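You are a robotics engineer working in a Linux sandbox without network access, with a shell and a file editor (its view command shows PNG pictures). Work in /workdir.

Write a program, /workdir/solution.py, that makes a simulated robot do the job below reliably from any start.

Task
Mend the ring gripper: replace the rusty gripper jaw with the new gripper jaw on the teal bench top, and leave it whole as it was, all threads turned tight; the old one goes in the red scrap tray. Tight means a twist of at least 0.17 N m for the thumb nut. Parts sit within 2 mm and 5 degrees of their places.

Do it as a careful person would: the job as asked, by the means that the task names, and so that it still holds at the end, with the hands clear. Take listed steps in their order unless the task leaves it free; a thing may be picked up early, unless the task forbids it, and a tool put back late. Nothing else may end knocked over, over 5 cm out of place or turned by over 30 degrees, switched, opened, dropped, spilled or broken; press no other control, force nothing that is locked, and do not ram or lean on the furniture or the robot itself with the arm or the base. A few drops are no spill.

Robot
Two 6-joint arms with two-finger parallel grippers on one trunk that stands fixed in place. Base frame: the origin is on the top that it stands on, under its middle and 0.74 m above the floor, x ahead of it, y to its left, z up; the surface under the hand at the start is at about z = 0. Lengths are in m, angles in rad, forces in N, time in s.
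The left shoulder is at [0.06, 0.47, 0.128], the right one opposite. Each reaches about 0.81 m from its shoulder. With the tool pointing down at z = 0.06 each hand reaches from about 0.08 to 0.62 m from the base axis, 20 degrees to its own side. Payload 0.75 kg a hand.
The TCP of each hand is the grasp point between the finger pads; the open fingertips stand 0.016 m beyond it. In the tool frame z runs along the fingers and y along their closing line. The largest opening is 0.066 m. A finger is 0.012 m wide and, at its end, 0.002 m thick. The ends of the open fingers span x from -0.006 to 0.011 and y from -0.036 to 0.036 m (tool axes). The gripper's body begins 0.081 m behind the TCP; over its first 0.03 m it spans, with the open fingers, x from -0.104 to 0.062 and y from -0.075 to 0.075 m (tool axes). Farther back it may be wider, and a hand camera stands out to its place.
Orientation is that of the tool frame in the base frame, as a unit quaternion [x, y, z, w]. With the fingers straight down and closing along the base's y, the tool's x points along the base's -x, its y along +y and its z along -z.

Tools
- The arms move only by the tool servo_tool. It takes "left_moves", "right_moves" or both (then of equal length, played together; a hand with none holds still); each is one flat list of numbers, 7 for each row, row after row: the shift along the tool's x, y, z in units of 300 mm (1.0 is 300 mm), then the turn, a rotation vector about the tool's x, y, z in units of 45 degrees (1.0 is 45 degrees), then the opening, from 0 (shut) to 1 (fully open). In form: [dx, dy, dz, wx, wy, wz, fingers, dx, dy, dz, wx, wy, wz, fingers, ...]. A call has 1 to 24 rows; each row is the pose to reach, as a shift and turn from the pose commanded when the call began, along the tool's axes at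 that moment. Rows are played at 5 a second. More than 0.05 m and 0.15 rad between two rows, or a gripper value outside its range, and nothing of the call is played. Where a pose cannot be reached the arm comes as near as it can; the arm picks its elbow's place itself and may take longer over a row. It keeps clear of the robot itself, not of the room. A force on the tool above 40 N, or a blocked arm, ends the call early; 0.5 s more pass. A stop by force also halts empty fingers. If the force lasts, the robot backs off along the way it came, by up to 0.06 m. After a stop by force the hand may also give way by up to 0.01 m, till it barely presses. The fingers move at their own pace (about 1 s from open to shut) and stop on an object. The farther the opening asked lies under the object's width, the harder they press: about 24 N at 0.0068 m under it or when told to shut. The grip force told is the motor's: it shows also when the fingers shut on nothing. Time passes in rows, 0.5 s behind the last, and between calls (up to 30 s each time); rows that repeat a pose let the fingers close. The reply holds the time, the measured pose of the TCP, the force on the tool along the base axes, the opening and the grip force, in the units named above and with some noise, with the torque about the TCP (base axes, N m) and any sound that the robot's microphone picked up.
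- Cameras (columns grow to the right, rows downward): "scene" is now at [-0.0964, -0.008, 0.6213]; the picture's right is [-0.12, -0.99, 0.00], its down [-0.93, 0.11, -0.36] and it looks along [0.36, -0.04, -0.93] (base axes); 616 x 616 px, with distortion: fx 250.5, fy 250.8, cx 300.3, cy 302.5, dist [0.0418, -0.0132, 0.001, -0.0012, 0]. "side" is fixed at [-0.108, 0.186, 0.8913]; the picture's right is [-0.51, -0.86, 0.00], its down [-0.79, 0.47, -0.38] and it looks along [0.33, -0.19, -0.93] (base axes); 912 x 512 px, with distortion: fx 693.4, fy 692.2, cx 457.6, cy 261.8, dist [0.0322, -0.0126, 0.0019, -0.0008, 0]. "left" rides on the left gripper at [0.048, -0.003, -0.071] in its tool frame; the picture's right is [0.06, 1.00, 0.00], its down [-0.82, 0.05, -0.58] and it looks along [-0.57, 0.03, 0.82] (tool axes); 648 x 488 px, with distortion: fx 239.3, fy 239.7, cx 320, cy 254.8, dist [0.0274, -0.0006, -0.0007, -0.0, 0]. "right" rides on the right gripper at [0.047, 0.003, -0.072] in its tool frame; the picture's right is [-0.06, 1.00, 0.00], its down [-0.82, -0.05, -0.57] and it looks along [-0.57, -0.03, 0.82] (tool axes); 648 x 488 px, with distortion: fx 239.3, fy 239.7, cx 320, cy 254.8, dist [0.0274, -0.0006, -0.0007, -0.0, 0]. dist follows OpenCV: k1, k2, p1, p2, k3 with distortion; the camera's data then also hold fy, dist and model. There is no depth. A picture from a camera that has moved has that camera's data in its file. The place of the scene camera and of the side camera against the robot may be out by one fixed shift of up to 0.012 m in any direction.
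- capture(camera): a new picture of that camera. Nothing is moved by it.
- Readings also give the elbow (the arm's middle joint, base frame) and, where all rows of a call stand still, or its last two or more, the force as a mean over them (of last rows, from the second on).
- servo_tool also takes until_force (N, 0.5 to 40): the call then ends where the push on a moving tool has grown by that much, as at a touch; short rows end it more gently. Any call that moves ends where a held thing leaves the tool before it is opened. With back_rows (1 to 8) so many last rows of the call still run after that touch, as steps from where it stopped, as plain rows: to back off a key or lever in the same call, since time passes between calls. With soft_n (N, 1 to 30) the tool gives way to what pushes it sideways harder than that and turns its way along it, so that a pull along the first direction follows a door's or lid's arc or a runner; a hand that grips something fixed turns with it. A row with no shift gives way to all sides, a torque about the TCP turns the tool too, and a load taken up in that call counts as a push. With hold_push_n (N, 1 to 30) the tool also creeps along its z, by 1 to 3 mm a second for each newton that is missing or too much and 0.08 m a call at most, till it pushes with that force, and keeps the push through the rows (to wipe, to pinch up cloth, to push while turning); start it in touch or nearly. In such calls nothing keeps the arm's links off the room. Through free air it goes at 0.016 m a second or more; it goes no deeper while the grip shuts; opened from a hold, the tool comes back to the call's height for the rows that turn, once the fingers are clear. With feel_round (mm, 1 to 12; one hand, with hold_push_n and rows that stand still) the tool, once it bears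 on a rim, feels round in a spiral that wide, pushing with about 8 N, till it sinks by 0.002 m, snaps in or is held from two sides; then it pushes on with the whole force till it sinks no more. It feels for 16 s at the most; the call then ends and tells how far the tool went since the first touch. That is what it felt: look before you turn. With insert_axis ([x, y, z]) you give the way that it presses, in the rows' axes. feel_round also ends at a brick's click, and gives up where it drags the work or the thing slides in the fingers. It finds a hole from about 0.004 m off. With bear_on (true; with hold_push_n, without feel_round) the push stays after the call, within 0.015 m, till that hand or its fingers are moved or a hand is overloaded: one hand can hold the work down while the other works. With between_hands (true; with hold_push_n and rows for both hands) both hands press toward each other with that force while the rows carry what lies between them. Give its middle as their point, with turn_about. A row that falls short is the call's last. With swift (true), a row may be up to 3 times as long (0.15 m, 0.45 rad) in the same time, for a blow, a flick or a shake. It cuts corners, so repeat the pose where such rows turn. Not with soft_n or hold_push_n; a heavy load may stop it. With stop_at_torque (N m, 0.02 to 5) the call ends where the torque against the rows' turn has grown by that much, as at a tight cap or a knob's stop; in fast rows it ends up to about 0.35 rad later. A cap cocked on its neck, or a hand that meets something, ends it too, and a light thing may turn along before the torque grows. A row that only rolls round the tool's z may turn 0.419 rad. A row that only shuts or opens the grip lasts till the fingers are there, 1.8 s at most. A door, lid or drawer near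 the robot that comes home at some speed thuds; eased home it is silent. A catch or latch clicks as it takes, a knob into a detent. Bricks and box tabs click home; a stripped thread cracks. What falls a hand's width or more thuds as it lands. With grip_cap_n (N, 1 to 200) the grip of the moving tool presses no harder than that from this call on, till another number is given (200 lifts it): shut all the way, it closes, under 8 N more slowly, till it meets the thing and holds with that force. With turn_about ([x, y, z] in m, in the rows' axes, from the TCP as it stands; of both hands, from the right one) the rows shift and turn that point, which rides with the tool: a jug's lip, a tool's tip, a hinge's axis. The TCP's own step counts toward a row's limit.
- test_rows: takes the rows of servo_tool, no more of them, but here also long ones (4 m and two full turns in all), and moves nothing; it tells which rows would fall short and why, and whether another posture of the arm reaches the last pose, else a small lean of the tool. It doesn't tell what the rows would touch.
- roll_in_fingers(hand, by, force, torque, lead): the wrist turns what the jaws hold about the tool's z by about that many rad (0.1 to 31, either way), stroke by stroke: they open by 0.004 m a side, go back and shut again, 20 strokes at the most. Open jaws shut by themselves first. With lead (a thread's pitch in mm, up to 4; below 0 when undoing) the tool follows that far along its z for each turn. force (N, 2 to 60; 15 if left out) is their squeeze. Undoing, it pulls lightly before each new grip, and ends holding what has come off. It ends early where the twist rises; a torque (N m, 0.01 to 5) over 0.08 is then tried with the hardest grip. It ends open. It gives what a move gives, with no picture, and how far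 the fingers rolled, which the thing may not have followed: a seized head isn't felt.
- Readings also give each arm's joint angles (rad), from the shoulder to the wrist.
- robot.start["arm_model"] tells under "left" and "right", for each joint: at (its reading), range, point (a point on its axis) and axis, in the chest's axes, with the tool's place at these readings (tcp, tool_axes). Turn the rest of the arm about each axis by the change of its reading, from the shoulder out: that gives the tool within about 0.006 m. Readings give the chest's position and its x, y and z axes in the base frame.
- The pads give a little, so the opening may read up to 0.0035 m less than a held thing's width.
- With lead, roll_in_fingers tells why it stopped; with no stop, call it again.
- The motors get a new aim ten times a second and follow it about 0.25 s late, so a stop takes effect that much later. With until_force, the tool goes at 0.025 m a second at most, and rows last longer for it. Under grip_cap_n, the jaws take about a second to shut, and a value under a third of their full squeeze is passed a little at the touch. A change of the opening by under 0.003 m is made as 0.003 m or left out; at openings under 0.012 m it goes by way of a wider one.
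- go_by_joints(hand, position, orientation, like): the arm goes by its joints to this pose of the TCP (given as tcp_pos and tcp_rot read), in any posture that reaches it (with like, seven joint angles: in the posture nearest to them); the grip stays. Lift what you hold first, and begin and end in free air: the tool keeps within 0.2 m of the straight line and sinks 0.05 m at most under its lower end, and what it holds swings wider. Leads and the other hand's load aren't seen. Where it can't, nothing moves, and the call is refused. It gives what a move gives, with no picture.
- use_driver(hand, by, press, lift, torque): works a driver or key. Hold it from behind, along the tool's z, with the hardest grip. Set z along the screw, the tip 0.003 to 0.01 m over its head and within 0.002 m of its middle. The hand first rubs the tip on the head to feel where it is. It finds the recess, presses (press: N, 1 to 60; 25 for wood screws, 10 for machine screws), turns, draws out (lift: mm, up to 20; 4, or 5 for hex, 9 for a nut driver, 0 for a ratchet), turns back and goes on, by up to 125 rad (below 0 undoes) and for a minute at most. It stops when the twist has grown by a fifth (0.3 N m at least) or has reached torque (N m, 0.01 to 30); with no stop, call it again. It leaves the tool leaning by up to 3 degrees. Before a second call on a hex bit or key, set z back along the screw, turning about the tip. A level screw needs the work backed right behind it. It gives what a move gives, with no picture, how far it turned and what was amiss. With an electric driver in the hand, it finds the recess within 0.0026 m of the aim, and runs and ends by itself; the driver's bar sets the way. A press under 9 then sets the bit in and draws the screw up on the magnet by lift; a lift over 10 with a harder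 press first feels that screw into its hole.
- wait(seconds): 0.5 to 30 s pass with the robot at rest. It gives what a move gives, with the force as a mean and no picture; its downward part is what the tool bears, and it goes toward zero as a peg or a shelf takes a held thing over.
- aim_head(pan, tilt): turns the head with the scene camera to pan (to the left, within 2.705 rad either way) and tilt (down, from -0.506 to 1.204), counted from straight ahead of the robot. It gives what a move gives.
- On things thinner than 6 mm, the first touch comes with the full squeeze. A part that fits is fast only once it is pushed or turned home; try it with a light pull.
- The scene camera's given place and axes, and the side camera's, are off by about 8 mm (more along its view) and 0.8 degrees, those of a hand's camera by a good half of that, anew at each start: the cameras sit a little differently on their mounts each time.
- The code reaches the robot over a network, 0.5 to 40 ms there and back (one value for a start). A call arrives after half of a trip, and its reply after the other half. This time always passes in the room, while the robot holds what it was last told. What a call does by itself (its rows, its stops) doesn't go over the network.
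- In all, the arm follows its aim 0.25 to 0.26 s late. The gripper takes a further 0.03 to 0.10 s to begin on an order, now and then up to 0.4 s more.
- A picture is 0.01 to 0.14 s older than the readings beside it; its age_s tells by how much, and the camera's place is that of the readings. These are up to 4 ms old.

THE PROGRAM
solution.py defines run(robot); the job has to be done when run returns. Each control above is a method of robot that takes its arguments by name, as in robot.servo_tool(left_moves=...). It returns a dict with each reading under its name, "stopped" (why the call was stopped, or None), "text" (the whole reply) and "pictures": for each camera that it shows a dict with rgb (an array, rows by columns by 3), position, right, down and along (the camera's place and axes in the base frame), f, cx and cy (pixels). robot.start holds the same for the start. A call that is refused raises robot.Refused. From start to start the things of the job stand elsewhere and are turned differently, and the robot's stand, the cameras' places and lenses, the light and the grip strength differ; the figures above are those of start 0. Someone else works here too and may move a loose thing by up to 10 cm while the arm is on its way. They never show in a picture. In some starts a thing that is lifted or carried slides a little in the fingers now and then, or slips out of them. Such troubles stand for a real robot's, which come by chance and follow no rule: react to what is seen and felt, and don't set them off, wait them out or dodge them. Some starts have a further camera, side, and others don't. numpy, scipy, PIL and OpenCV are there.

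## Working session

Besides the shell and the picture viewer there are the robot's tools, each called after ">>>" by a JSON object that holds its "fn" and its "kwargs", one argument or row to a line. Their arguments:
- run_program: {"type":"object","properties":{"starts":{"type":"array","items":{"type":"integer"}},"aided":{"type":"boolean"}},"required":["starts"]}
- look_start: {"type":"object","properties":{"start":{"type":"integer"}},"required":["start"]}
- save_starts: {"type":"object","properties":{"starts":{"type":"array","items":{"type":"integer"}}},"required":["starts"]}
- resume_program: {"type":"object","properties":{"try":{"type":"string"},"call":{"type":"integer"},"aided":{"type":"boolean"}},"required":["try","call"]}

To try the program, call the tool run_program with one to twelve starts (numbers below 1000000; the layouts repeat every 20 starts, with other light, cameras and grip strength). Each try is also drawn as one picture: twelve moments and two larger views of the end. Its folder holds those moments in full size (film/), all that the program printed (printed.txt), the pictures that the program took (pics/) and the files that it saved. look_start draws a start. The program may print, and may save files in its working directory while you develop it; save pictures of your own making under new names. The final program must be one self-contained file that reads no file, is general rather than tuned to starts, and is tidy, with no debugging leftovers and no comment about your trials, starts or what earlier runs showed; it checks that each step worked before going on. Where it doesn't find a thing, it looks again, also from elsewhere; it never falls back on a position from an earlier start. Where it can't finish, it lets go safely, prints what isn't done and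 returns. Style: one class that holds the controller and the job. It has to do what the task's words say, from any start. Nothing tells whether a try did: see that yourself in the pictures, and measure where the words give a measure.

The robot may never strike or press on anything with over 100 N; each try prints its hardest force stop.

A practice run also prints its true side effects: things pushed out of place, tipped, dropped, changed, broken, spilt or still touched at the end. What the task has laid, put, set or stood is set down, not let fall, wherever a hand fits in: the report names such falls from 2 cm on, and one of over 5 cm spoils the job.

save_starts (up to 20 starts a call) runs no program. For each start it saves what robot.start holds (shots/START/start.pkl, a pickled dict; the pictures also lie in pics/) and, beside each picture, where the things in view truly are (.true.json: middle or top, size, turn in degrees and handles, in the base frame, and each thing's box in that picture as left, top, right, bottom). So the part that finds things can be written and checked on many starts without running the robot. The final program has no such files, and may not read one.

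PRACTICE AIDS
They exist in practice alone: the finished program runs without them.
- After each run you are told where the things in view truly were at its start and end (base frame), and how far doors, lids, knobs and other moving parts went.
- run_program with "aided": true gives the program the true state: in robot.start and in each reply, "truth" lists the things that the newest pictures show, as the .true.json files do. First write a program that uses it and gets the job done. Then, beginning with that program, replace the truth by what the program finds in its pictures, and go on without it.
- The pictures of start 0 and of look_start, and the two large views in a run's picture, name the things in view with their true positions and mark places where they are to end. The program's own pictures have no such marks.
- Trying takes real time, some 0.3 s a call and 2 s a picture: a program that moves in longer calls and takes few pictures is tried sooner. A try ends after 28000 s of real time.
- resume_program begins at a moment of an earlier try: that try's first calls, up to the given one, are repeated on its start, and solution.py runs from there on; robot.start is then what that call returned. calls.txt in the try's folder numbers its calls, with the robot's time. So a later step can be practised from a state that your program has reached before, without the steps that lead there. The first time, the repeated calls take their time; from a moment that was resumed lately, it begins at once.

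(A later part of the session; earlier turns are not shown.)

```bash
cd /workdir && sed -n 640,939p part4.py
```

```text
        model = start['arm_model'][hand]
        chest, tool = frame(start['chest position']), frame(model['tcp'])
        chest[:3, :3], tool[:3, :3] = np.transpose(start['chest axes']), np.transpose(model['tool_axes'])
        rest = frame((chest @ tool)[:3, 3], turn_of(chest @ tool))
        axes = np.array(model['axis'])[JOINTS] @ chest[:3, :3].T
        errors = np.r_[np.radians([1, 1, 1, 2.5, 2.5, 2.5]),                      # offsets of the joints,
                       np.array([8, 8, 2]) * MM, np.radians([0.2, 0.2, 1.5]),     # pose of the arm's base,
                       [0.7 * MM] * 3, [0.3 * DEG] * 3]                           # and of the camera on the hand
        return Record(hand=hand, axes=axes / norm(axes, axis=1, keepdims=True), rest_pose=rest,
                      points=placed(chest, np.array(model['point'])[JOINTS]), rest_angles=np.array(model['at'])[JOINTS],
                      limits=np.array(model['range'])[JOINTS], mount=inv(rest) @ make_view(start['pictures'][hand]).pose,
                      offsets=np.zeros(6), base=SAME, shift=SAME, doubt=np.diag(errors ** 2), lessons=[], mount_known=False, demand=0.92,
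                      sag=np.zeros(6), friction=FRICTION, grip=1.0, load=None)

    def read(self, reply):
        for arm in self.arms:
            x, y, z, w = reply[arm.hand + '_tcp_rot']
            sine = norm((x, y, z))
            pose = frame(reply[arm.hand + '_tcp_pos'], np.array((x, y, z)) * 2 * np.arctan2(sine, w) / max(sine, 1e-9))
            encoders = np.array(reply[arm.hand + '_joint angles'])[JOINTS]
            angles = inverse(arm, pose, encoders)
            arm.angles = encoders if angles is None or np.abs(angles - encoders).max() > 0.03 else angles
            arm.opening = reply[arm.hand + '_width']
            if arm.load:
                arm.load.pose = true_tool(arm, arm.angles) @ arm.load.held
        return reply

    def tool(self):
        return true_tool(self.arm, self.arm.angles)

    def use(self, arm):
        """Makes arm the working one, parks the other, and calibrates it if that is still to do."""
        if arm is not self.arm:
            self.travel(self.parking())
            self.arm = arm
        if len(arm.lessons) < 3:
            self.calibrate()

    def calibrate(self):
        """Looks at the ring gripper from several sides, to learn how far the arm's readings are off."""
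        arm, balls = self.arm, hand_balls(FULL_OPENING)
        way = self.fixture[:2, 3] - arm.points[0, :2]
        toward, way = np.arctan2(way[1], way[0]), way / norm(way)
        self.set_fingers(FULL_OPENING)
        for back, height, turn in ((0.06, 0.19, 0), (0.02, 0.17, 65), (0.02, 0.16, -65), (0.13, 0.15, 0),
                                   (0.09, 0.17, 30), (0.09, 0.17, -30), (0.02, 0.16, 0)):
            poses = (pointing_down(np.r_[self.fixture[:2, 3] - more * way, height if arm.lessons else 0.19], toward + turn * DEG)
                     for more in back + np.arange(0, 0.2, 0.02))
            tool = next((pose for pose in poses if self.access(arm, pose, balls, None) > 35 * MM), None)
            if tool is not None and len(arm.lessons) < 4:
                self.travel(tool)
                self.look()
        if len(arm.lessons) < 3:
            raise Trouble(f'the {arm.hand} hand does not make out the ring gripper')

    def look(self):
        """A picture from the working hand; what the hand holds and how it stands to the ring gripper are measured."""
        arm = self.arm
        view = make_view(self.robot.capture(camera=arm.hand)['pictures'][arm.hand])
        if not arm.mount_known:
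            self.find_mount(view)
        view.pose = self.tool() @ arm.mount
        mask_fingers(view, self.tool(), arm.opening)
        if arm.load:
            self.watch_load(view)
        view.located = arm.mount_known and self.locate(view)
        if arm.load:
            arm.load.pose = self.tool() @ arm.load.held
        return view

    def find_mount(self, view):
        """Measures, from the outline of the open fingers, how the camera sits on the hand."""
        arm, view.pose = self.arm, SAME
        fingers, doubt = [(finger_shape(arm.opening), inv(arm.mount))], spread(6 * MM, 0.5 * DEG)
        fit = max((fit_pose(view, fingers, SAME, doubt, (), (8, 5, 3, 2, 2), frame(shift))
                   for shift in itertools.product(np.array([0, -4, 4, -8, 8]) * MM, repeat=3)), key=merit)
        if fit.share > arm.demand:
            arm.mount, arm.mount_known = arm.mount @ inv(fit.pose), True
        arm.demand -= 0.04

    def watch_load(self, view):
        """Measures how the held part sits in the fingers: as it was gripped or slid from there, else swung round."""
        part, tool = self.arm.load, self.tool()
        shapes, others, gripped = [(part.kind.form, SAME)], self.solids(part), tool @ part.gripped
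        hinge = lever(placed(tool, (0, 0, 12 * MM)), gripped[:3, 3])
        doubt = hinge @ spread(np.array([0.2, 0.5, 1]) * MM, np.radians([0.7, 0.8, 1.5]), tool) @ hinge.T
        starts = [lifted(part.pose, -slide * MM) for slide in (0, -3, 3, 6, 9)]
        fits = [fit_pose(view, shapes, lifted(gripped, start[2, 3] - gripped[2, 3]), doubt, others, (4, 3, 2, 2), start)
                for start in starts]
        fit = max(fits, key=lambda fit: merit(fit) - 0.025 * abs(fit.pose[2, 3] - part.pose[2, 3]) / MM)
        if fit.share < 0.62:
            swung = [tool @ frame((0, 0, z * MM), (0, pitch * DEG, 0)) @ part.held
                     for z in range(-8, 21, 2) for pitch in (0, -6, 6, -13, 13)]
            rival = best_fit(view, shapes, swung, spread(1.5 * MM, 1.5 * DEG), others, 14, 10)
            if better(fit, rival, 0.13) is rival:
                fit, part.gripped = rival, inv(tool) @ rival.pose
        if part.kind.holes:
            fit = match_holes(view, part.kind.form, fit, doubt, others, 12 * DEG)
        part.seen = fit.share > 0.52
        if part.seen:
            part.pose, part.held = fit.pose, inv(tool) @ fit.pose

    def locate(self, view):
        """Corrects the pose of a hand's picture by the ring gripper in it, and learns the arm's errors from that."""
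        arm, parts, centre = self.arm, self.assembly(), self.fixture[:3, 3]
        others = [(part.kind.form, part.pose) for part in self.things if part.state not in ('home', 'lost')]
        given, tool = view.pose, inv(arm.shift) @ self.tool()
        view.pose = tool @ arm.mount
        at_tool = lever(tool[:3, 3], centre)
        effect = np.hstack([at_tool @ slope_at(arm), lever(arm.base[:3, 3], centre),
                            lever(view.pose[:3, 3], centre) @ np.kron(np.eye(2), view.pose[:3, :3])])
        doubt = effect @ arm.doubt @ effect.T + at_tool @ spread(0.7 * MM, 0.2 * DEG) @ at_tool.T
        fit = fit_pose(view, parts, self.fixture, doubt, others)
        if len(arm.lessons) < 3 or fit.share < 0.55 or fit.count < 18:
            loose = doubt + spread(3 * MM, 1 * DEG)
            fit = search_widely(view, parts, self.fixture, loose, others)
            if fit.share < 0.55 or fit.count < 60:
                view.pose = given
                return False
            fit = fit_pose(view, parts, self.fixture, doubt, others, (3, 2, 2), fit.pose)
        view.pose = self.fixture @ inv(fit.pose) @ view.pose
        if not arm.load and all(np.abs(arm.angles - angles).max() > 0.08 for angles in arm.lessons):
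            gain = arm.doubt @ effect.T @ inv(doubt)
            change = gain @ gap(self.fixture, self.fixture @ inv(fit.pose) @ self.fixture)
            arm.doubt = arm.doubt - gain @ (doubt - fit.doubt) @ gain.T
            arm.offsets, arm.base = arm.offsets + change[:6], nudged(arm.base, change[6:12])
            arm.mount = arm.mount @ frame(change[12:15], change[15:])
            arm.lessons.append(arm.angles)
        arm.shift = view.pose @ inv(self.tool() @ arm.mount) @ arm.shift
        return True

    # ---- Moving ---------------------------------------------------------------------------------
    def travel(self, goal):
        """Goes up, across at a height that clears the things on the bench, round what is taller, and down to goal."""
        arm = self.arm
        balls, slack = hand_balls(arm.opening, arm.load), 0 if len(arm.lessons) > 1 else 20 * MM
        if norm(gap(self.tool(), goal)[[0, 1, 3, 4, 5]] / (1, 1, 20, 20, 20)) < 6 * MM:
            return self.go(goal)
        up, over = (raised(pose, balls, self.level() + slack) for pose in (self.tool(), goal))
        if up[2, 3] > self.tool()[2, 3] + 3 * MM:
            self.go(up)
        spare, path = -1, None
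        for route in self.routes(over):
            rooms = [room(true_tool(arm, angles), balls, self.furniture) for angles in [arm.angles] + route]
            squeeze = min(rooms) - min(rooms[0], rooms[-1], 3 * MARGIN + slack)
            if squeeze > spare:
                spare, path = squeeze, route
            if spare > -2 * MM:
                break
        if spare < -15 * MM:
            raise Trouble(f'the {arm.hand} hand finds no way to {np.round(goal[:3, 3], 2)}')
        self.run_joints(path)
        if over[2, 3] > goal[2, 3] + 1 * MM:
            self.go(goal)

    def routes(self, goal):
        """Paths of joint angles to goal: the straight one, ever longer detours, and a high one."""
        arm, start = self.arm, self.tool()
        ends = np.array([start[:3, 3], goal[:3, 3]])
        places = BENCH_GRID[::5, ::5].reshape(-1, 3) + (0, 0, ends[:, 2].max())
        places = places[np.abs(norm(places[:, :2] - arm.points[0, :2], axis=1) - np.mean(REACH)) < 0.12]
        places = places[np.argsort(norm(places[:, None] - ends, axis=2).sum(1))[:40]]
        detours = [[frame(place - pose[:3, 3]) @ pose for pose in (start, goal)] for place in places]
        for stops in [[], *detours, [lifted(pose, 0.33 - pose[2, 3]) for pose in (start, goal)]]:
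            path = [arm.angles]
            for stop in stops + [goal]:
                leg = path and straight_path(arm, path[-1], stop)
                path = leg and path + leg
            if path:
                yield path[1:]

    def go(self, goal, pace=30 * MM):
        path = straight_path(self.arm, self.arm.angles, goal)
        if path is None:
            raise Trouble(f'the {self.arm.hand} hand cannot reach {np.round(goal[:3, 3], 2)}')
        self.run_joints(path, pace)

    def lower(self, goal):
        """Goes straight down to goal in short steps, and stops where something is in the way."""
        self.trim(lifted(goal, self.tool()[2, 3] - goal[2, 3]), tolerances(3, 10, 3, 4), tries=3)
        drop = self.tool()[2, 3] - goal[2, 3]
        for height in np.linspace(drop, 0, max(2, int(drop / (12 * MM)) + 2))[1:]:
            step = lifted(goal, height)
            self.go(step, pace=6 * MM)
            if self.tool()[2, 3] > step[2, 3] + 4.5 * MM and self.land(2 * MM):
                self.go(lifted(self.tool(), 10 * MM))
                raise Trouble('something is in the way')

    def trim(self, goal, tolerance, point=(0, 0, 0), tries=4):
        """Brings a point of the tool within tolerance of its place at goal; tells whether it got there."""
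        for attempt in range(tries + 1):
            miss = gap(self.tool() @ frame(point), goal @ frame(point))
            if (np.abs(miss) < tolerance).all():
                return True
            if attempt < tries:
                self.run_joints([self.arm.angles + fine_step(self.arm, miss, tolerance, point)])
        return False

    def dip(self, angles, depth):
        """Lowers the tool from these angles, or raises it, by the shoulder alone: the other joints stay at rest."""
        arm, shoulder = self.arm, np.eye(6)[1]
        turn = -depth / slope_at(arm)[2, 1]
        self.play([angles + arm.sag + shoulder * (turn + np.sign(turn) * arm.friction[1])])

    def land(self, most):
        """Lowers the tool gently, by so much at most; tells whether something has stopped it."""
        angles, height, lever = self.arm.angles, self.tool()[2, 3], abs(slope_at(self.arm)[2, 1])
        for depth in lever * np.arange(0.7 * GIVE, most / lever + 3 * GIVE, 0.45 * GIVE):
            self.dip(angles, depth)
            sunk = height - self.tool()[2, 3]
            if sunk > most or depth - sunk > lever * GIVE * (1 if sunk > 0.7 * MM else 2):
                return sunk <= most
        return True

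    def roll(self, angle, **options):
        """Turns the wrist anticlockwise, as seen from above; a free turn also shows where the wrist is truly aimed."""
        arm, count = self.arm, max(int(np.ceil(abs(angle) / 0.401)), 1)
        step = np.eye(6)[5] * angle * np.sign(slope_at(arm)[5, 5])
        reply = self.play([arm.aim + step * (i + 1) / count for i in range(count)], **options)
        if arm.grip > 0 and abs(angle) > 0.1:
            arm.aim, arm.sag[5] = np.r_[arm.aim[:5], arm.angles[5] + np.sign(step[5]) * FRICTION[5]], 0
        return reply

    def let_go(self, opening):
        """Takes the strain off the joints and opens the fingers."""
        arm = self.arm
        self.play([arm.angles + arm.sag])
        arm.load = None
        self.set_fingers(opening)

    def loosen_empty_hand(self):
        if self.arm.grip == 0 and not self.arm.load:
            self.let_go(max(self.arm.opening + 12 * MM, NUT_OPENING))

    def set_fingers(self, opening):
        grip = min(opening / FULL_OPENING, 1.0)
        if grip != self.arm.grip:
            self.arm.grip = grip
            self.play([self.arm.aim] * 2)

    def run_joints(self, path, pace=30 * MM):
        """Moves through joint angles, leading each moving joint by its friction, and learns that lead."""
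        arm, aims, way = self.arm, [], np.zeros(6)
        before, start = arm.angles, arm.aim
        for angles in path:
            way = np.where(np.abs(angles - before) > 3e-4, np.sign(angles - before), way)
            end = np.where(way == 0, start, angles + arm.sag + way * arm.friction)
            aims.append(end)
            before, start = angles, end
        far = np.abs(path[-1] - arm.angles).max() > 0.1
        if fell_short(self.play(aims, pace)):
            return self.check_arrival(true_tool(arm, path[-1]))
        short = np.clip(path[-1] - arm.angles, -0.02, 0.02) * (way != 0)
        sag = arm.sag + short * (0.7 if far else 0.45)
        arm.sag = np.clip(sag, -SAG, SAG)
        arm.aim = arm.aim + arm.sag - sag
        arm.friction = np.clip(arm.friction + way * short * (0.1 if far else 0.25), FRICTION / 2, FRICTION * 1.6)

    def check_arrival(self, goal):
        """Where the robot has held the hand well back from goal, lest it meet the mast, draws it away from there."""
        arm, place = self.arm, self.tool()[:3, 3]
        if norm(place - goal[:3, 3]) > 10 * MM:
            step = np.linalg.solve(slope_at(arm), np.r_[20 * MM * place[:2] / norm(place[:2]), 2 * MM, 0, 0, 0])
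            self.play([arm.angles + step + arm.sag + np.sign(step) * arm.friction], 6 * MM)
            raise Trouble(f'the {arm.hand} hand is held back by the robot itself')

    def play(self, aims, pace=30 * MM, **options):
        """Sends joint aims as rows of the tool's pose, which count from the aim sent last."""
        arm, rows = self.arm, []
        for start, end in zip([arm.aim] + aims, aims):
            count = 1
            if np.any((end - start)[:5]):
                marks = [forward(arm, start + (end - start) * part)[0] for part in np.linspace(0, 1, 4)]
                steps = np.array([gap(a, b) for a, b in zip(marks, marks[1:])])
                count = int(3 * max(norm(steps[:, :3], axis=1).max() / pace, norm(steps[:, 3:], axis=1).max() / 0.135)) + 1
            rows += [start + (end - start) * (i + 1) / count for i in range(count)]
        for first in range(0, len(rows), 24):
            back, moves = inv(forward(arm, arm.aim)[0]), []
            for aim in rows[first:first + 24]:
                step = back @ forward(arm, aim)[0]
                moves += [*(step[:3, 3] / 0.3), *(turn_of(step) / (np.pi / 4)), arm.grip]
            reply = self.read(self.robot.servo_tool(**{arm.hand + '_moves': [float(x) for x in moves]}, **options))
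            arm.aim = arm.angles if fell_short(reply) else aim
            self.check_reply(reply)
            if reply['stopped']:
                break
        return reply

    def check_reply(self, reply):
        arm, why = self.arm, reply['stopped'] or ''
        if arm.load and ('left the tool' in why or arm.opening < arm.load.hold.width - arm.load.hold.slack - 2 * MM):
            part, arm.load = arm.load, None
            part.state, part.fallen = 'lost', True
            raise Trouble(f'the {part.name} slipped out of the fingers')
        if why and 'torque grew' not in why:
            raise Trouble(why)


def run(robot):
    RingGripperRepair(robot).run()
```

```bash
cd /workdir && cat part3.py; cat devjob.py; cat tr.sh; cat calls.py; cat ck.py
```

```text
# ---- Arm kinematics ---------------------------------------------------------------------------
def forward(arm, angles):
    """Tool pose that the motors report at these angles, and its derivative by them."""
    pose, axes, points = np.eye(4), [], []
    for axis, point, change in zip(arm.axes, arm.points, angles - arm.rest_angles):
        axes.append(pose[:3, :3] @ axis)
        points.append(placed(pose, point))
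        joint = frame(turn=axis * change)
        joint[:3, 3] = point - joint[:3, :3] @ point
        pose = pose @ joint
    pose = pose @ arm.rest_pose
    return pose, np.vstack([np.cross(axes, pose[:3, 3] - np.array(points)).T, np.transpose(axes)])


def inverse(arm, goal, angles):
    """Angles near the given ones at which the motors report goal, or None."""
    angles = np.array(angles, float)
    for _ in range(30):
        pose, slope = forward(arm, angles)
        miss = gap(pose, goal)
        if np.abs(miss).max() < 2e-5:
            return angles
        step = np.linalg.solve(slope.T @ slope + 1e-6 * np.eye(6), slope.T @ miss)
        angles += step * min(1.0, 0.4 / np.abs(step).max())
    return None


def true_tool(arm, angles):
    """Where the tool really is at these joint readings, by what has been learnt about the arm."""
    return arm.shift @ arm.base @ forward(arm, angles + arm.offsets)[0]


def angles_for(arm, goal, spare=0.03):
    """Joint readings that put the tool truly at goal, elbow up and this far within the limits, or None."""
    goal = inv(arm.shift @ arm.base) @ goal
    angles = arm.rest_angles.copy()
    ahead, aim = arm.rest_pose[:2, 3] - arm.points[0, :2], goal[:2, 3] - arm.points[0, :2]
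    angles[0] += arm.axes[0, 2] * wrapped(np.arctan2(aim[1], aim[0]) - np.arctan2(ahead[1], ahead[0]))
    angles[1:5] = 0.4, 1.3, 0.0, 1.45
    pose, slope = forward(arm, angles)
    angles[5] += slope[5, 5] * wrapped(np.arctan2(goal[1, 1], goal[0, 1]) - np.arctan2(pose[1, 1], pose[0, 1]))
    angles = inverse(arm, goal, angles)
    if angles is None:
        return None
    angles = wrapped(angles - arm.offsets)
    within = (angles > arm.limits[:, 0] + spare).all() and (angles < arm.limits[:, 1] - spare).all()
    return angles if within and abs(angles[3]) < 1.3 and angles[4] > 0.3 else None


def straight_path(arm, angles, goal):
    """Joint angles along which the tool goes in a straight line to goal, or None."""
    end = angles_for(arm, goal)
    if end is None:
        return None
    start, path = true_tool(arm, angles)[:3, 3], []
    count = int(max(norm(goal[:3, 3] - start) / (25 * MM), np.abs(end - angles).max() / 0.3))
    for part in np.arange(1, count + 1) / (count + 1):
        between = angles + (end - angles) * part
        pose = true_tool(arm, between)
        pose[:3, 3] = start + (goal[:3, 3] - start) * part
        straight = inverse(arm, inv(arm.shift @ arm.base) @ pose, between + arm.offsets)
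        path.append(between if straight is None else straight - arm.offsets)
    return path + [end]


def slope_at(arm, point=(0, 0, 0)):
    """How a point of the tool shifts and turns with each joint."""
    slope = np.kron(np.eye(2), arm.base[:3, :3]) @ forward(arm, arm.angles + arm.offsets)[1]
    slope[:3] += np.cross(slope[3:].T, true_tool(arm, arm.angles)[:3, :3] @ point).T
    return slope


def fine_step(arm, miss, tolerance, point):
    """The joint step that best makes up for a miss; joints scatter, so it uses only those that help more than that."""
    slope, miss = slope_at(arm, point) / tolerance[:, None], miss / tolerance
    scatter = norm(slope, axis=0) * JERK
    options = []
    for chosen in map(list, itertools.product((False, True), repeat=6)):
        if any(chosen):
            step = np.zeros(6)
            step[chosen] = np.linalg.lstsq(slope[:, chosen], miss, rcond=None)[0]
            options.append((norm(miss - slope @ step) ** 2 + norm(scatter[chosen]) ** 2, step))
    return min(options, key=lambda option: option[0])[1]


def fell_short(reply):
    return bool(reply['stopped']) or 'out of reach' in reply['text']


def hand_balls(opening, load=None):
    """Balls (place in the tool's frame, radius) that stand for the hand and for what it holds."""
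    finger = FINGER_BALLS + (0, opening / 2, 0, 0)
    corners = placed(load.held, load.kind.form.corners) if load else np.zeros((0, 3))
    return np.vstack([HAND_BALLS, finger, finger * (1, -1, 1, 1), np.c_[corners, np.zeros(len(corners))]])


def room(tool, balls, solids):
    """How far the balls keep from the solids [(shape, pose)]."""
    return min((distance_to(form, placed(inv(pose) @ tool, balls[:, :3])) - balls[:, 3]).min() for form, pose in solids)


def raised(tool, balls, level):
    """The tool pose lifted till all the balls are above level."""
    return lifted(tool, max(0, level - (placed(tool, balls[:, :3])[:, 2] - balls[:, 3]).min()))


"""dev wrapper: trace, checkpoints, truth"""
import job, pickle, time, functools, traceback
from job import *
from dev import Log
np.set_printoptions(suppress=True,precision=1,linewidth=220)
KINDS=dict(TRAY=TRAY,RING=RING,COVER=COVER,NUT=NUT,JAW=JAW)
def g6(a,b):
    g=gap(a,b); return np.r_[g[:3]*1e3,np.degrees(g[3:])]
def fmt(a):
    if hasattr(a,'name'): return a.name
    if hasattr(a,'hand'): return a.hand
    if isinstance(a,np.ndarray) and a.shape==(4,4): return str(a[:3,3]*1e3)
    if isinstance(a,(float,np.floating)): return f'{a:.4g}'
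    if isinstance(a,(bool,np.bool_,int,str)) or a is None: return str(a)
    if isinstance(a,np.ndarray) and a.shape==(3,): return str(a*1e3)
    return '.'
TRACED='check_seat sits prepare take_off find_rust scrap fit check_whole finish unscrew screw_on start_thread tighten wrist_span reach_nut comes_off bring fetch put_aside set_down leave insert line_up survey find visit discover follow calibrate travel land stand_up'.split()
class Dev(RingGripperRepair):
    skip_until=None; stop_at=None; depth=0
    def say(self,*a):
        self.tr.write(f'{self.robot.n:4d} {self.last["time_s"]:6.1f} '+' '*self.depth+' '.join(str(x) for x in a)+'\n');self.tr.flush()
    def read(self,reply):
        self.last=reply
        for l in reply['text'].split('\n'):
            if l.startswith(('heard','stopped in')) or 'out of reach' in l or 'fall short' in l:
                if 'torque grew' not in l: self.say('!!',l[:170])
        return super().read(reply)
    def rel(self,pose): return g6(self.fixture,pose)
    def truth_of(self,part):
        T=self.truth or []
        names={'NUT':['thumb nut'],'RING':['guard ring'],'COVER':['jaw cover'],'TRAY':['scrap tray'],'JAW':['rusty gripper jaw'] if part.tint=='rust' else ['gripper jaw']}
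        k=[k for k,v in KINDS.items() if v is part.kind][0]
        T=[t for t in T if t['name'] in names[k]]
        if not T or part.pose is None or self.centre is None: return ''
        mid=centre_of(part.kind.form,part.pose)-self.fixture[:3,3]
        t=min(T,key=lambda t:norm(np.array(t['centre'])-self.centre-mid))
        return f"true-est {(np.array(t['centre'])-self.centre-mid)*1e3} yaw {t['yaw']} tilt {t['tilt']}/{np.degrees(tilt_of(part.pose)):.0f}"
    def look(self):
        t0=self.tool();self.fits_seen=[]
        v=super().look()
        self.truth=self.robot.last.get('truth')
        a=self.arm;s=f'look#{self.npic} loc={v.located}'
        if self.fits_seen: f=self.fits_seen[-1];s+=f' {f.share:.2f}/{f.count}'
        s+=f' corr {g6(t0,self.tool())}'
        if a.load:
            p=a.load;s+=f'\n{"":14}{" "*self.depth}load {self.load_fit} held {p.held[:3,3]*1e3} tilt {np.degrees(p.held[:2,2])}'
            if p.seat is not None and norm(gap(self.fixture@p.seat,p.pose)[:2])<.02: s+=f' to seat {g6(self.fixture@p.seat,p.pose)}'
            s+=' '+self.truth_of(p)
        self.say(s)
        self.robot.mark('look',dict(n=self.npic,pose=v.pose,tool=self.tool(),opening=a.opening,hand=a.hand,fixture=self.fixture,things=[(t.name,t.state,t.pose,t.seat) for t in self.things],furniture=[p for f,p in self.furniture]))
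        self.npic+=1
        return v
    def watch_load(self,view):
        super().watch_load(view);f=max(self.fits_seen,key=merit);self.load_fit=f'{f.share:.2f}/{f.count}x{len(self.fits_seen)}';self.fits_seen=[]
    def accept(self,view,fit,part):
        before=part.pose;ok=super().accept(view,fit,part)
        self.say('accept',part.name,ok,f'{fit.share:.2f}/{fit.count}',g6(before,fit.pose) if before is not None and fit.pose is not None else '','at',self.rel(fit.pose) if fit.pose is not None else '',self.truth_of(part) if ok else '')
        return ok
    def grip(self,part,hold):
        if part.state not in('threaded','home'): self.say('grip rank',hold.rank,'lean',round(np.degrees(np.arccos(-self.tool()[2,2]))),self.arm.hand,self.arm.angles.round(2))
        super().grip(part,hold)
    def roll(self,angle,**o):
        r=super().roll(angle,**o)
        if self.arm.grip==0:
            nut=min(self.nuts,key=lambda n:norm((self.fixture@n.seat)[:2,3]-self.tool()[:2,3]))
            self.say(f'roll {angle:.2f} tq',r[self.arm.hand+'_wrist_torque'][2],'w',self.arm.opening,'stop' if r['stopped'] else '','tool',(self.tool()[:3,3]-(self.fixture@nut.seat)[:3,3])*1e3)
        return r
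    def dip(self,angles,depth):
        super().dip(angles,depth);a=self.arm
        self.say(f'dip {depth*1e3:.1f} moved',g6(true_tool(a,angles),self.tool())[:3],'F',np.array(self.last[a.hand+'_contact_force']),'sag',(a.sag*1e3).round(),'fr',round(a.friction[1]*1e3))
    def attempt(self,name,step,**k):
        if self.skip_until:
            if name!=self.skip_until: return True
            self.skip_until=None
        if name==self.stop_at: raise SystemExit
        self.save(name);self.say('==',name);t=time.time();n=self.robot.n
        ok=super().attempt(name,step,**k);self.say(f'== {ok} {self.robot.n-n} calls {time.time()-t:.0f} s');return ok
    hazard=None; fuse=None
    def play(self,aims,pace=30*MM,**o):
        a=self.arm
        if not(self.hazard and a.load and a.grip==0): return super().play(aims,pace,**o)
        if self.fuse is None: self.fuse=self.rng.exponential(self.hazard)
        t=self.last['time_s'];marks=[forward(a,x)[0] for x in [a.aim]+list(aims)]
        need=.5+.2*sum(1+int(max(norm(gap(p,q)[:3])/pace,norm(gap(p,q)[3:])/.135)) for p,q in zip(marks,marks[1:]))
        if need<self.fuse:
            r=super().play(aims,pace,**o);self.fuse-=self.last['time_s']-t;return r
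        k=self.fuse/need*len(aims);i=int(k);self.fuse=None;pts=[a.aim]+list(aims)
        super().play(list(aims[:i])+[pts[i]+(pts[i+1]-pts[i])*(k-i)],pace)
        self.drop()
    def drop(self):
        a=self.arm;p=a.load;self.say('INJECT',p.name,'at',self.rel(p.pose));a.load=None
        self.set_fingers(a.opening+4*MM);self.robot.wait(seconds=.5);self.set_fingers(0);p.state,p.fallen='lost',True
        raise Trouble(f'the {p.name} slipped out of the fingers (injected)')
    def save(self,name):
        st={k:v for k,v in vars(self).items() if k not in('robot','tr','last','skip_until','stop_at','fits_seen','hazard','fuse','rng')}
        kinds=[[k for k,v in KINDS.items() if v is t.kind][0] for t in self.things]
        pickle.dump((self.robot.n,st,kinds),open(f'ck_{self.robot.n}.pkl','wb'))
        open('cks.txt','a').write(f'{self.robot.n} {name}\n')
def traced(name):
    fn=getattr(RingGripperRepair,name)
    def call(self,*a,**k):
        self.say('>',name,*[fmt(x) for x in a]);self.depth+=1
        try:
            r=fn(self,*a,**k)
            if r is not None and name in('sits','tighten','wrist_span','reach_nut','comes_off','land'): self.say('<',np.degrees(r) if name=='wrist_span' else fmt(r),f'{self.fits_seen[-1].share:.2f}/{self.fits_seen[-1].count}' if name=='sits' else '')
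            return r
        except Exception as e:
            if not getattr(e,'said',0):
                self.say('TROUBLE',repr(e));e.said=1
                if not isinstance(e,(Trouble,SystemExit)): traceback.print_exc()
            raise
        finally: self.depth-=1
    return call
for n in TRACED:
    if hasattr(RingGripperRepair,n): setattr(Dev,n,traced(n))
class Rob(Log):
    def __getattr__(s,name):
        f=Log.__getattr__(s,name)
        def call(**kw):
            s.last=f(**kw);return s.last
        return call
_fit=job.fit_pose
def make(robot,resume=None,stop_at=None,cls=Dev,hazard=None,seed=0,begin=None):
    j=cls.__new__(cls);j.tr=open('trace.txt','w');j.robot=R=Rob(robot);R.last=robot.start;j.last=robot.start;j.fits_seen=[];j.stop_at=stop_at
    def fit(*a,**k):
        f=_fit(*a,**k);j.fits_seen.append(f);return f
    job.fit_pose=fit
    j.hazard=hazard;j.rng=np.random.default_rng(seed+int(abs(robot.start['left_tcp_pos'][0])*1e4))
    if resume:
        run,call=resume
        R.n,st,kinds=pickle.load(open(f'/workdir/runs/{run}/ck_{call}.pkl','rb'));vars(j).update(st);j.depth=0
        for t,k in zip(j.things,kinds):
            t.kind=KINDS[k]
            for a,b in dict(hold=None,fallen=False,misses=0,seen=True,gripped=None,decoys=[]).items(): vars(t).setdefault(a,b)
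            if t.hold: vars(t.hold).setdefault('slack',3*MM)
        j.skip_until=[l.split(' ',1)[1].strip() for l in open(f'/workdir/runs/{run}/cks.txt') if l.startswith(f'{call} ')][-1]
        j.skip_until=begin or j.skip_until
    else:
        j.npic=0;j.truth=None;j.centre=None
        for t in robot.start.get('truth') or []:
            if t['name']=='guard ring': j.centre=np.r_[t['centre'][:2],0]
        j.__init__(R)
    return j
def go(robot,**k):
    j=make(robot,**k)
    try: j.run()
    except SystemExit: j.save(j.stop_at)
    except Exception: traceback.print_exc()
#!/bin/sh
# tr.sh run from to [lines] [skip]
awk "/$2/,/$3/" runs/$1/trace.txt | grep -v " dip \|> land\|< True\|> follow\|> line_up\|> discover\|> set_down" | sed 's/  */ /g; s/\[ /[/g; s/ \]/]/g; s/-0\. /0 /g' | cut -c1-200 | tail -n +${5:-1} | head -${4:-60}
import sys,numpy as np
from dev import load
np.set_printoptions(suppress=True,precision=1,linewidth=200)
run,a0,a1=sys.argv[1],int(sys.argv[2]),int(sys.argv[3]);n=0
for kind,a,b,c in load('runs/'+run):
    if kind=='mark': continue
    n+=kind!='start'
    if a0<=n<=a1:
        if kind!='servo_tool': print(n,kind,[(t['centre'],t['tilt']) for t in b.get('truth') or [] if len(sys.argv)>4 and sys.argv[4] in t['name']]);continue
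        h='left' if 'left_moves' in a else 'right'
        print(n,b['time_s'],h[0],len(a[h+'_moves'])//7,np.array(b[h+'_tcp_pos'])*1e3,'w',b[h+'_width'],'F',b[h+'_contact_force'],np.round(b[h+'_joint angles'],2).tolist(),[l[:110] for l in b['text'].split('\n') if l.startswith(('heard','stopped')) or 'reach' in l])
"""load a checkpoint offline"""
from devjob import *
def loadck(run,call):
    j=RingGripperRepair.__new__(RingGripperRepair)
    n,st,kinds=pickle.load(open(f'/workdir/runs/{run}/ck_{call}.pkl','rb'));vars(j).update(st)
    for t,k in zip(j.things,kinds): t.kind=KINDS[k]
    return j
def plan_map(j,extra=(),out='/workdir/v/m.png',s=900):
    im=np.full((int(.8*s),int(1.3*s),3),255,np.uint8)
    P=lambda p:(int((.65-p[1])*s),int((.62-p[0])*s))
    for p,b in zip(BENCH_GRID.reshape(-1,3),j.bare.ravel()):
        if b>0: cv2.circle(im,P(p),2,(200,200,120),-1)
    for form,pose in j.furniture+j.solids():
        c=placed(pose,form.corners);cv2.polylines(im,[cv2.convexHull(np.array([P(p) for p in c]))],True,(0,0,0),1)
    for pts,col in extra:
        for p in pts: cv2.circle(im,P(p),4,col,-1)
    cv2.imwrite(out,im)
```

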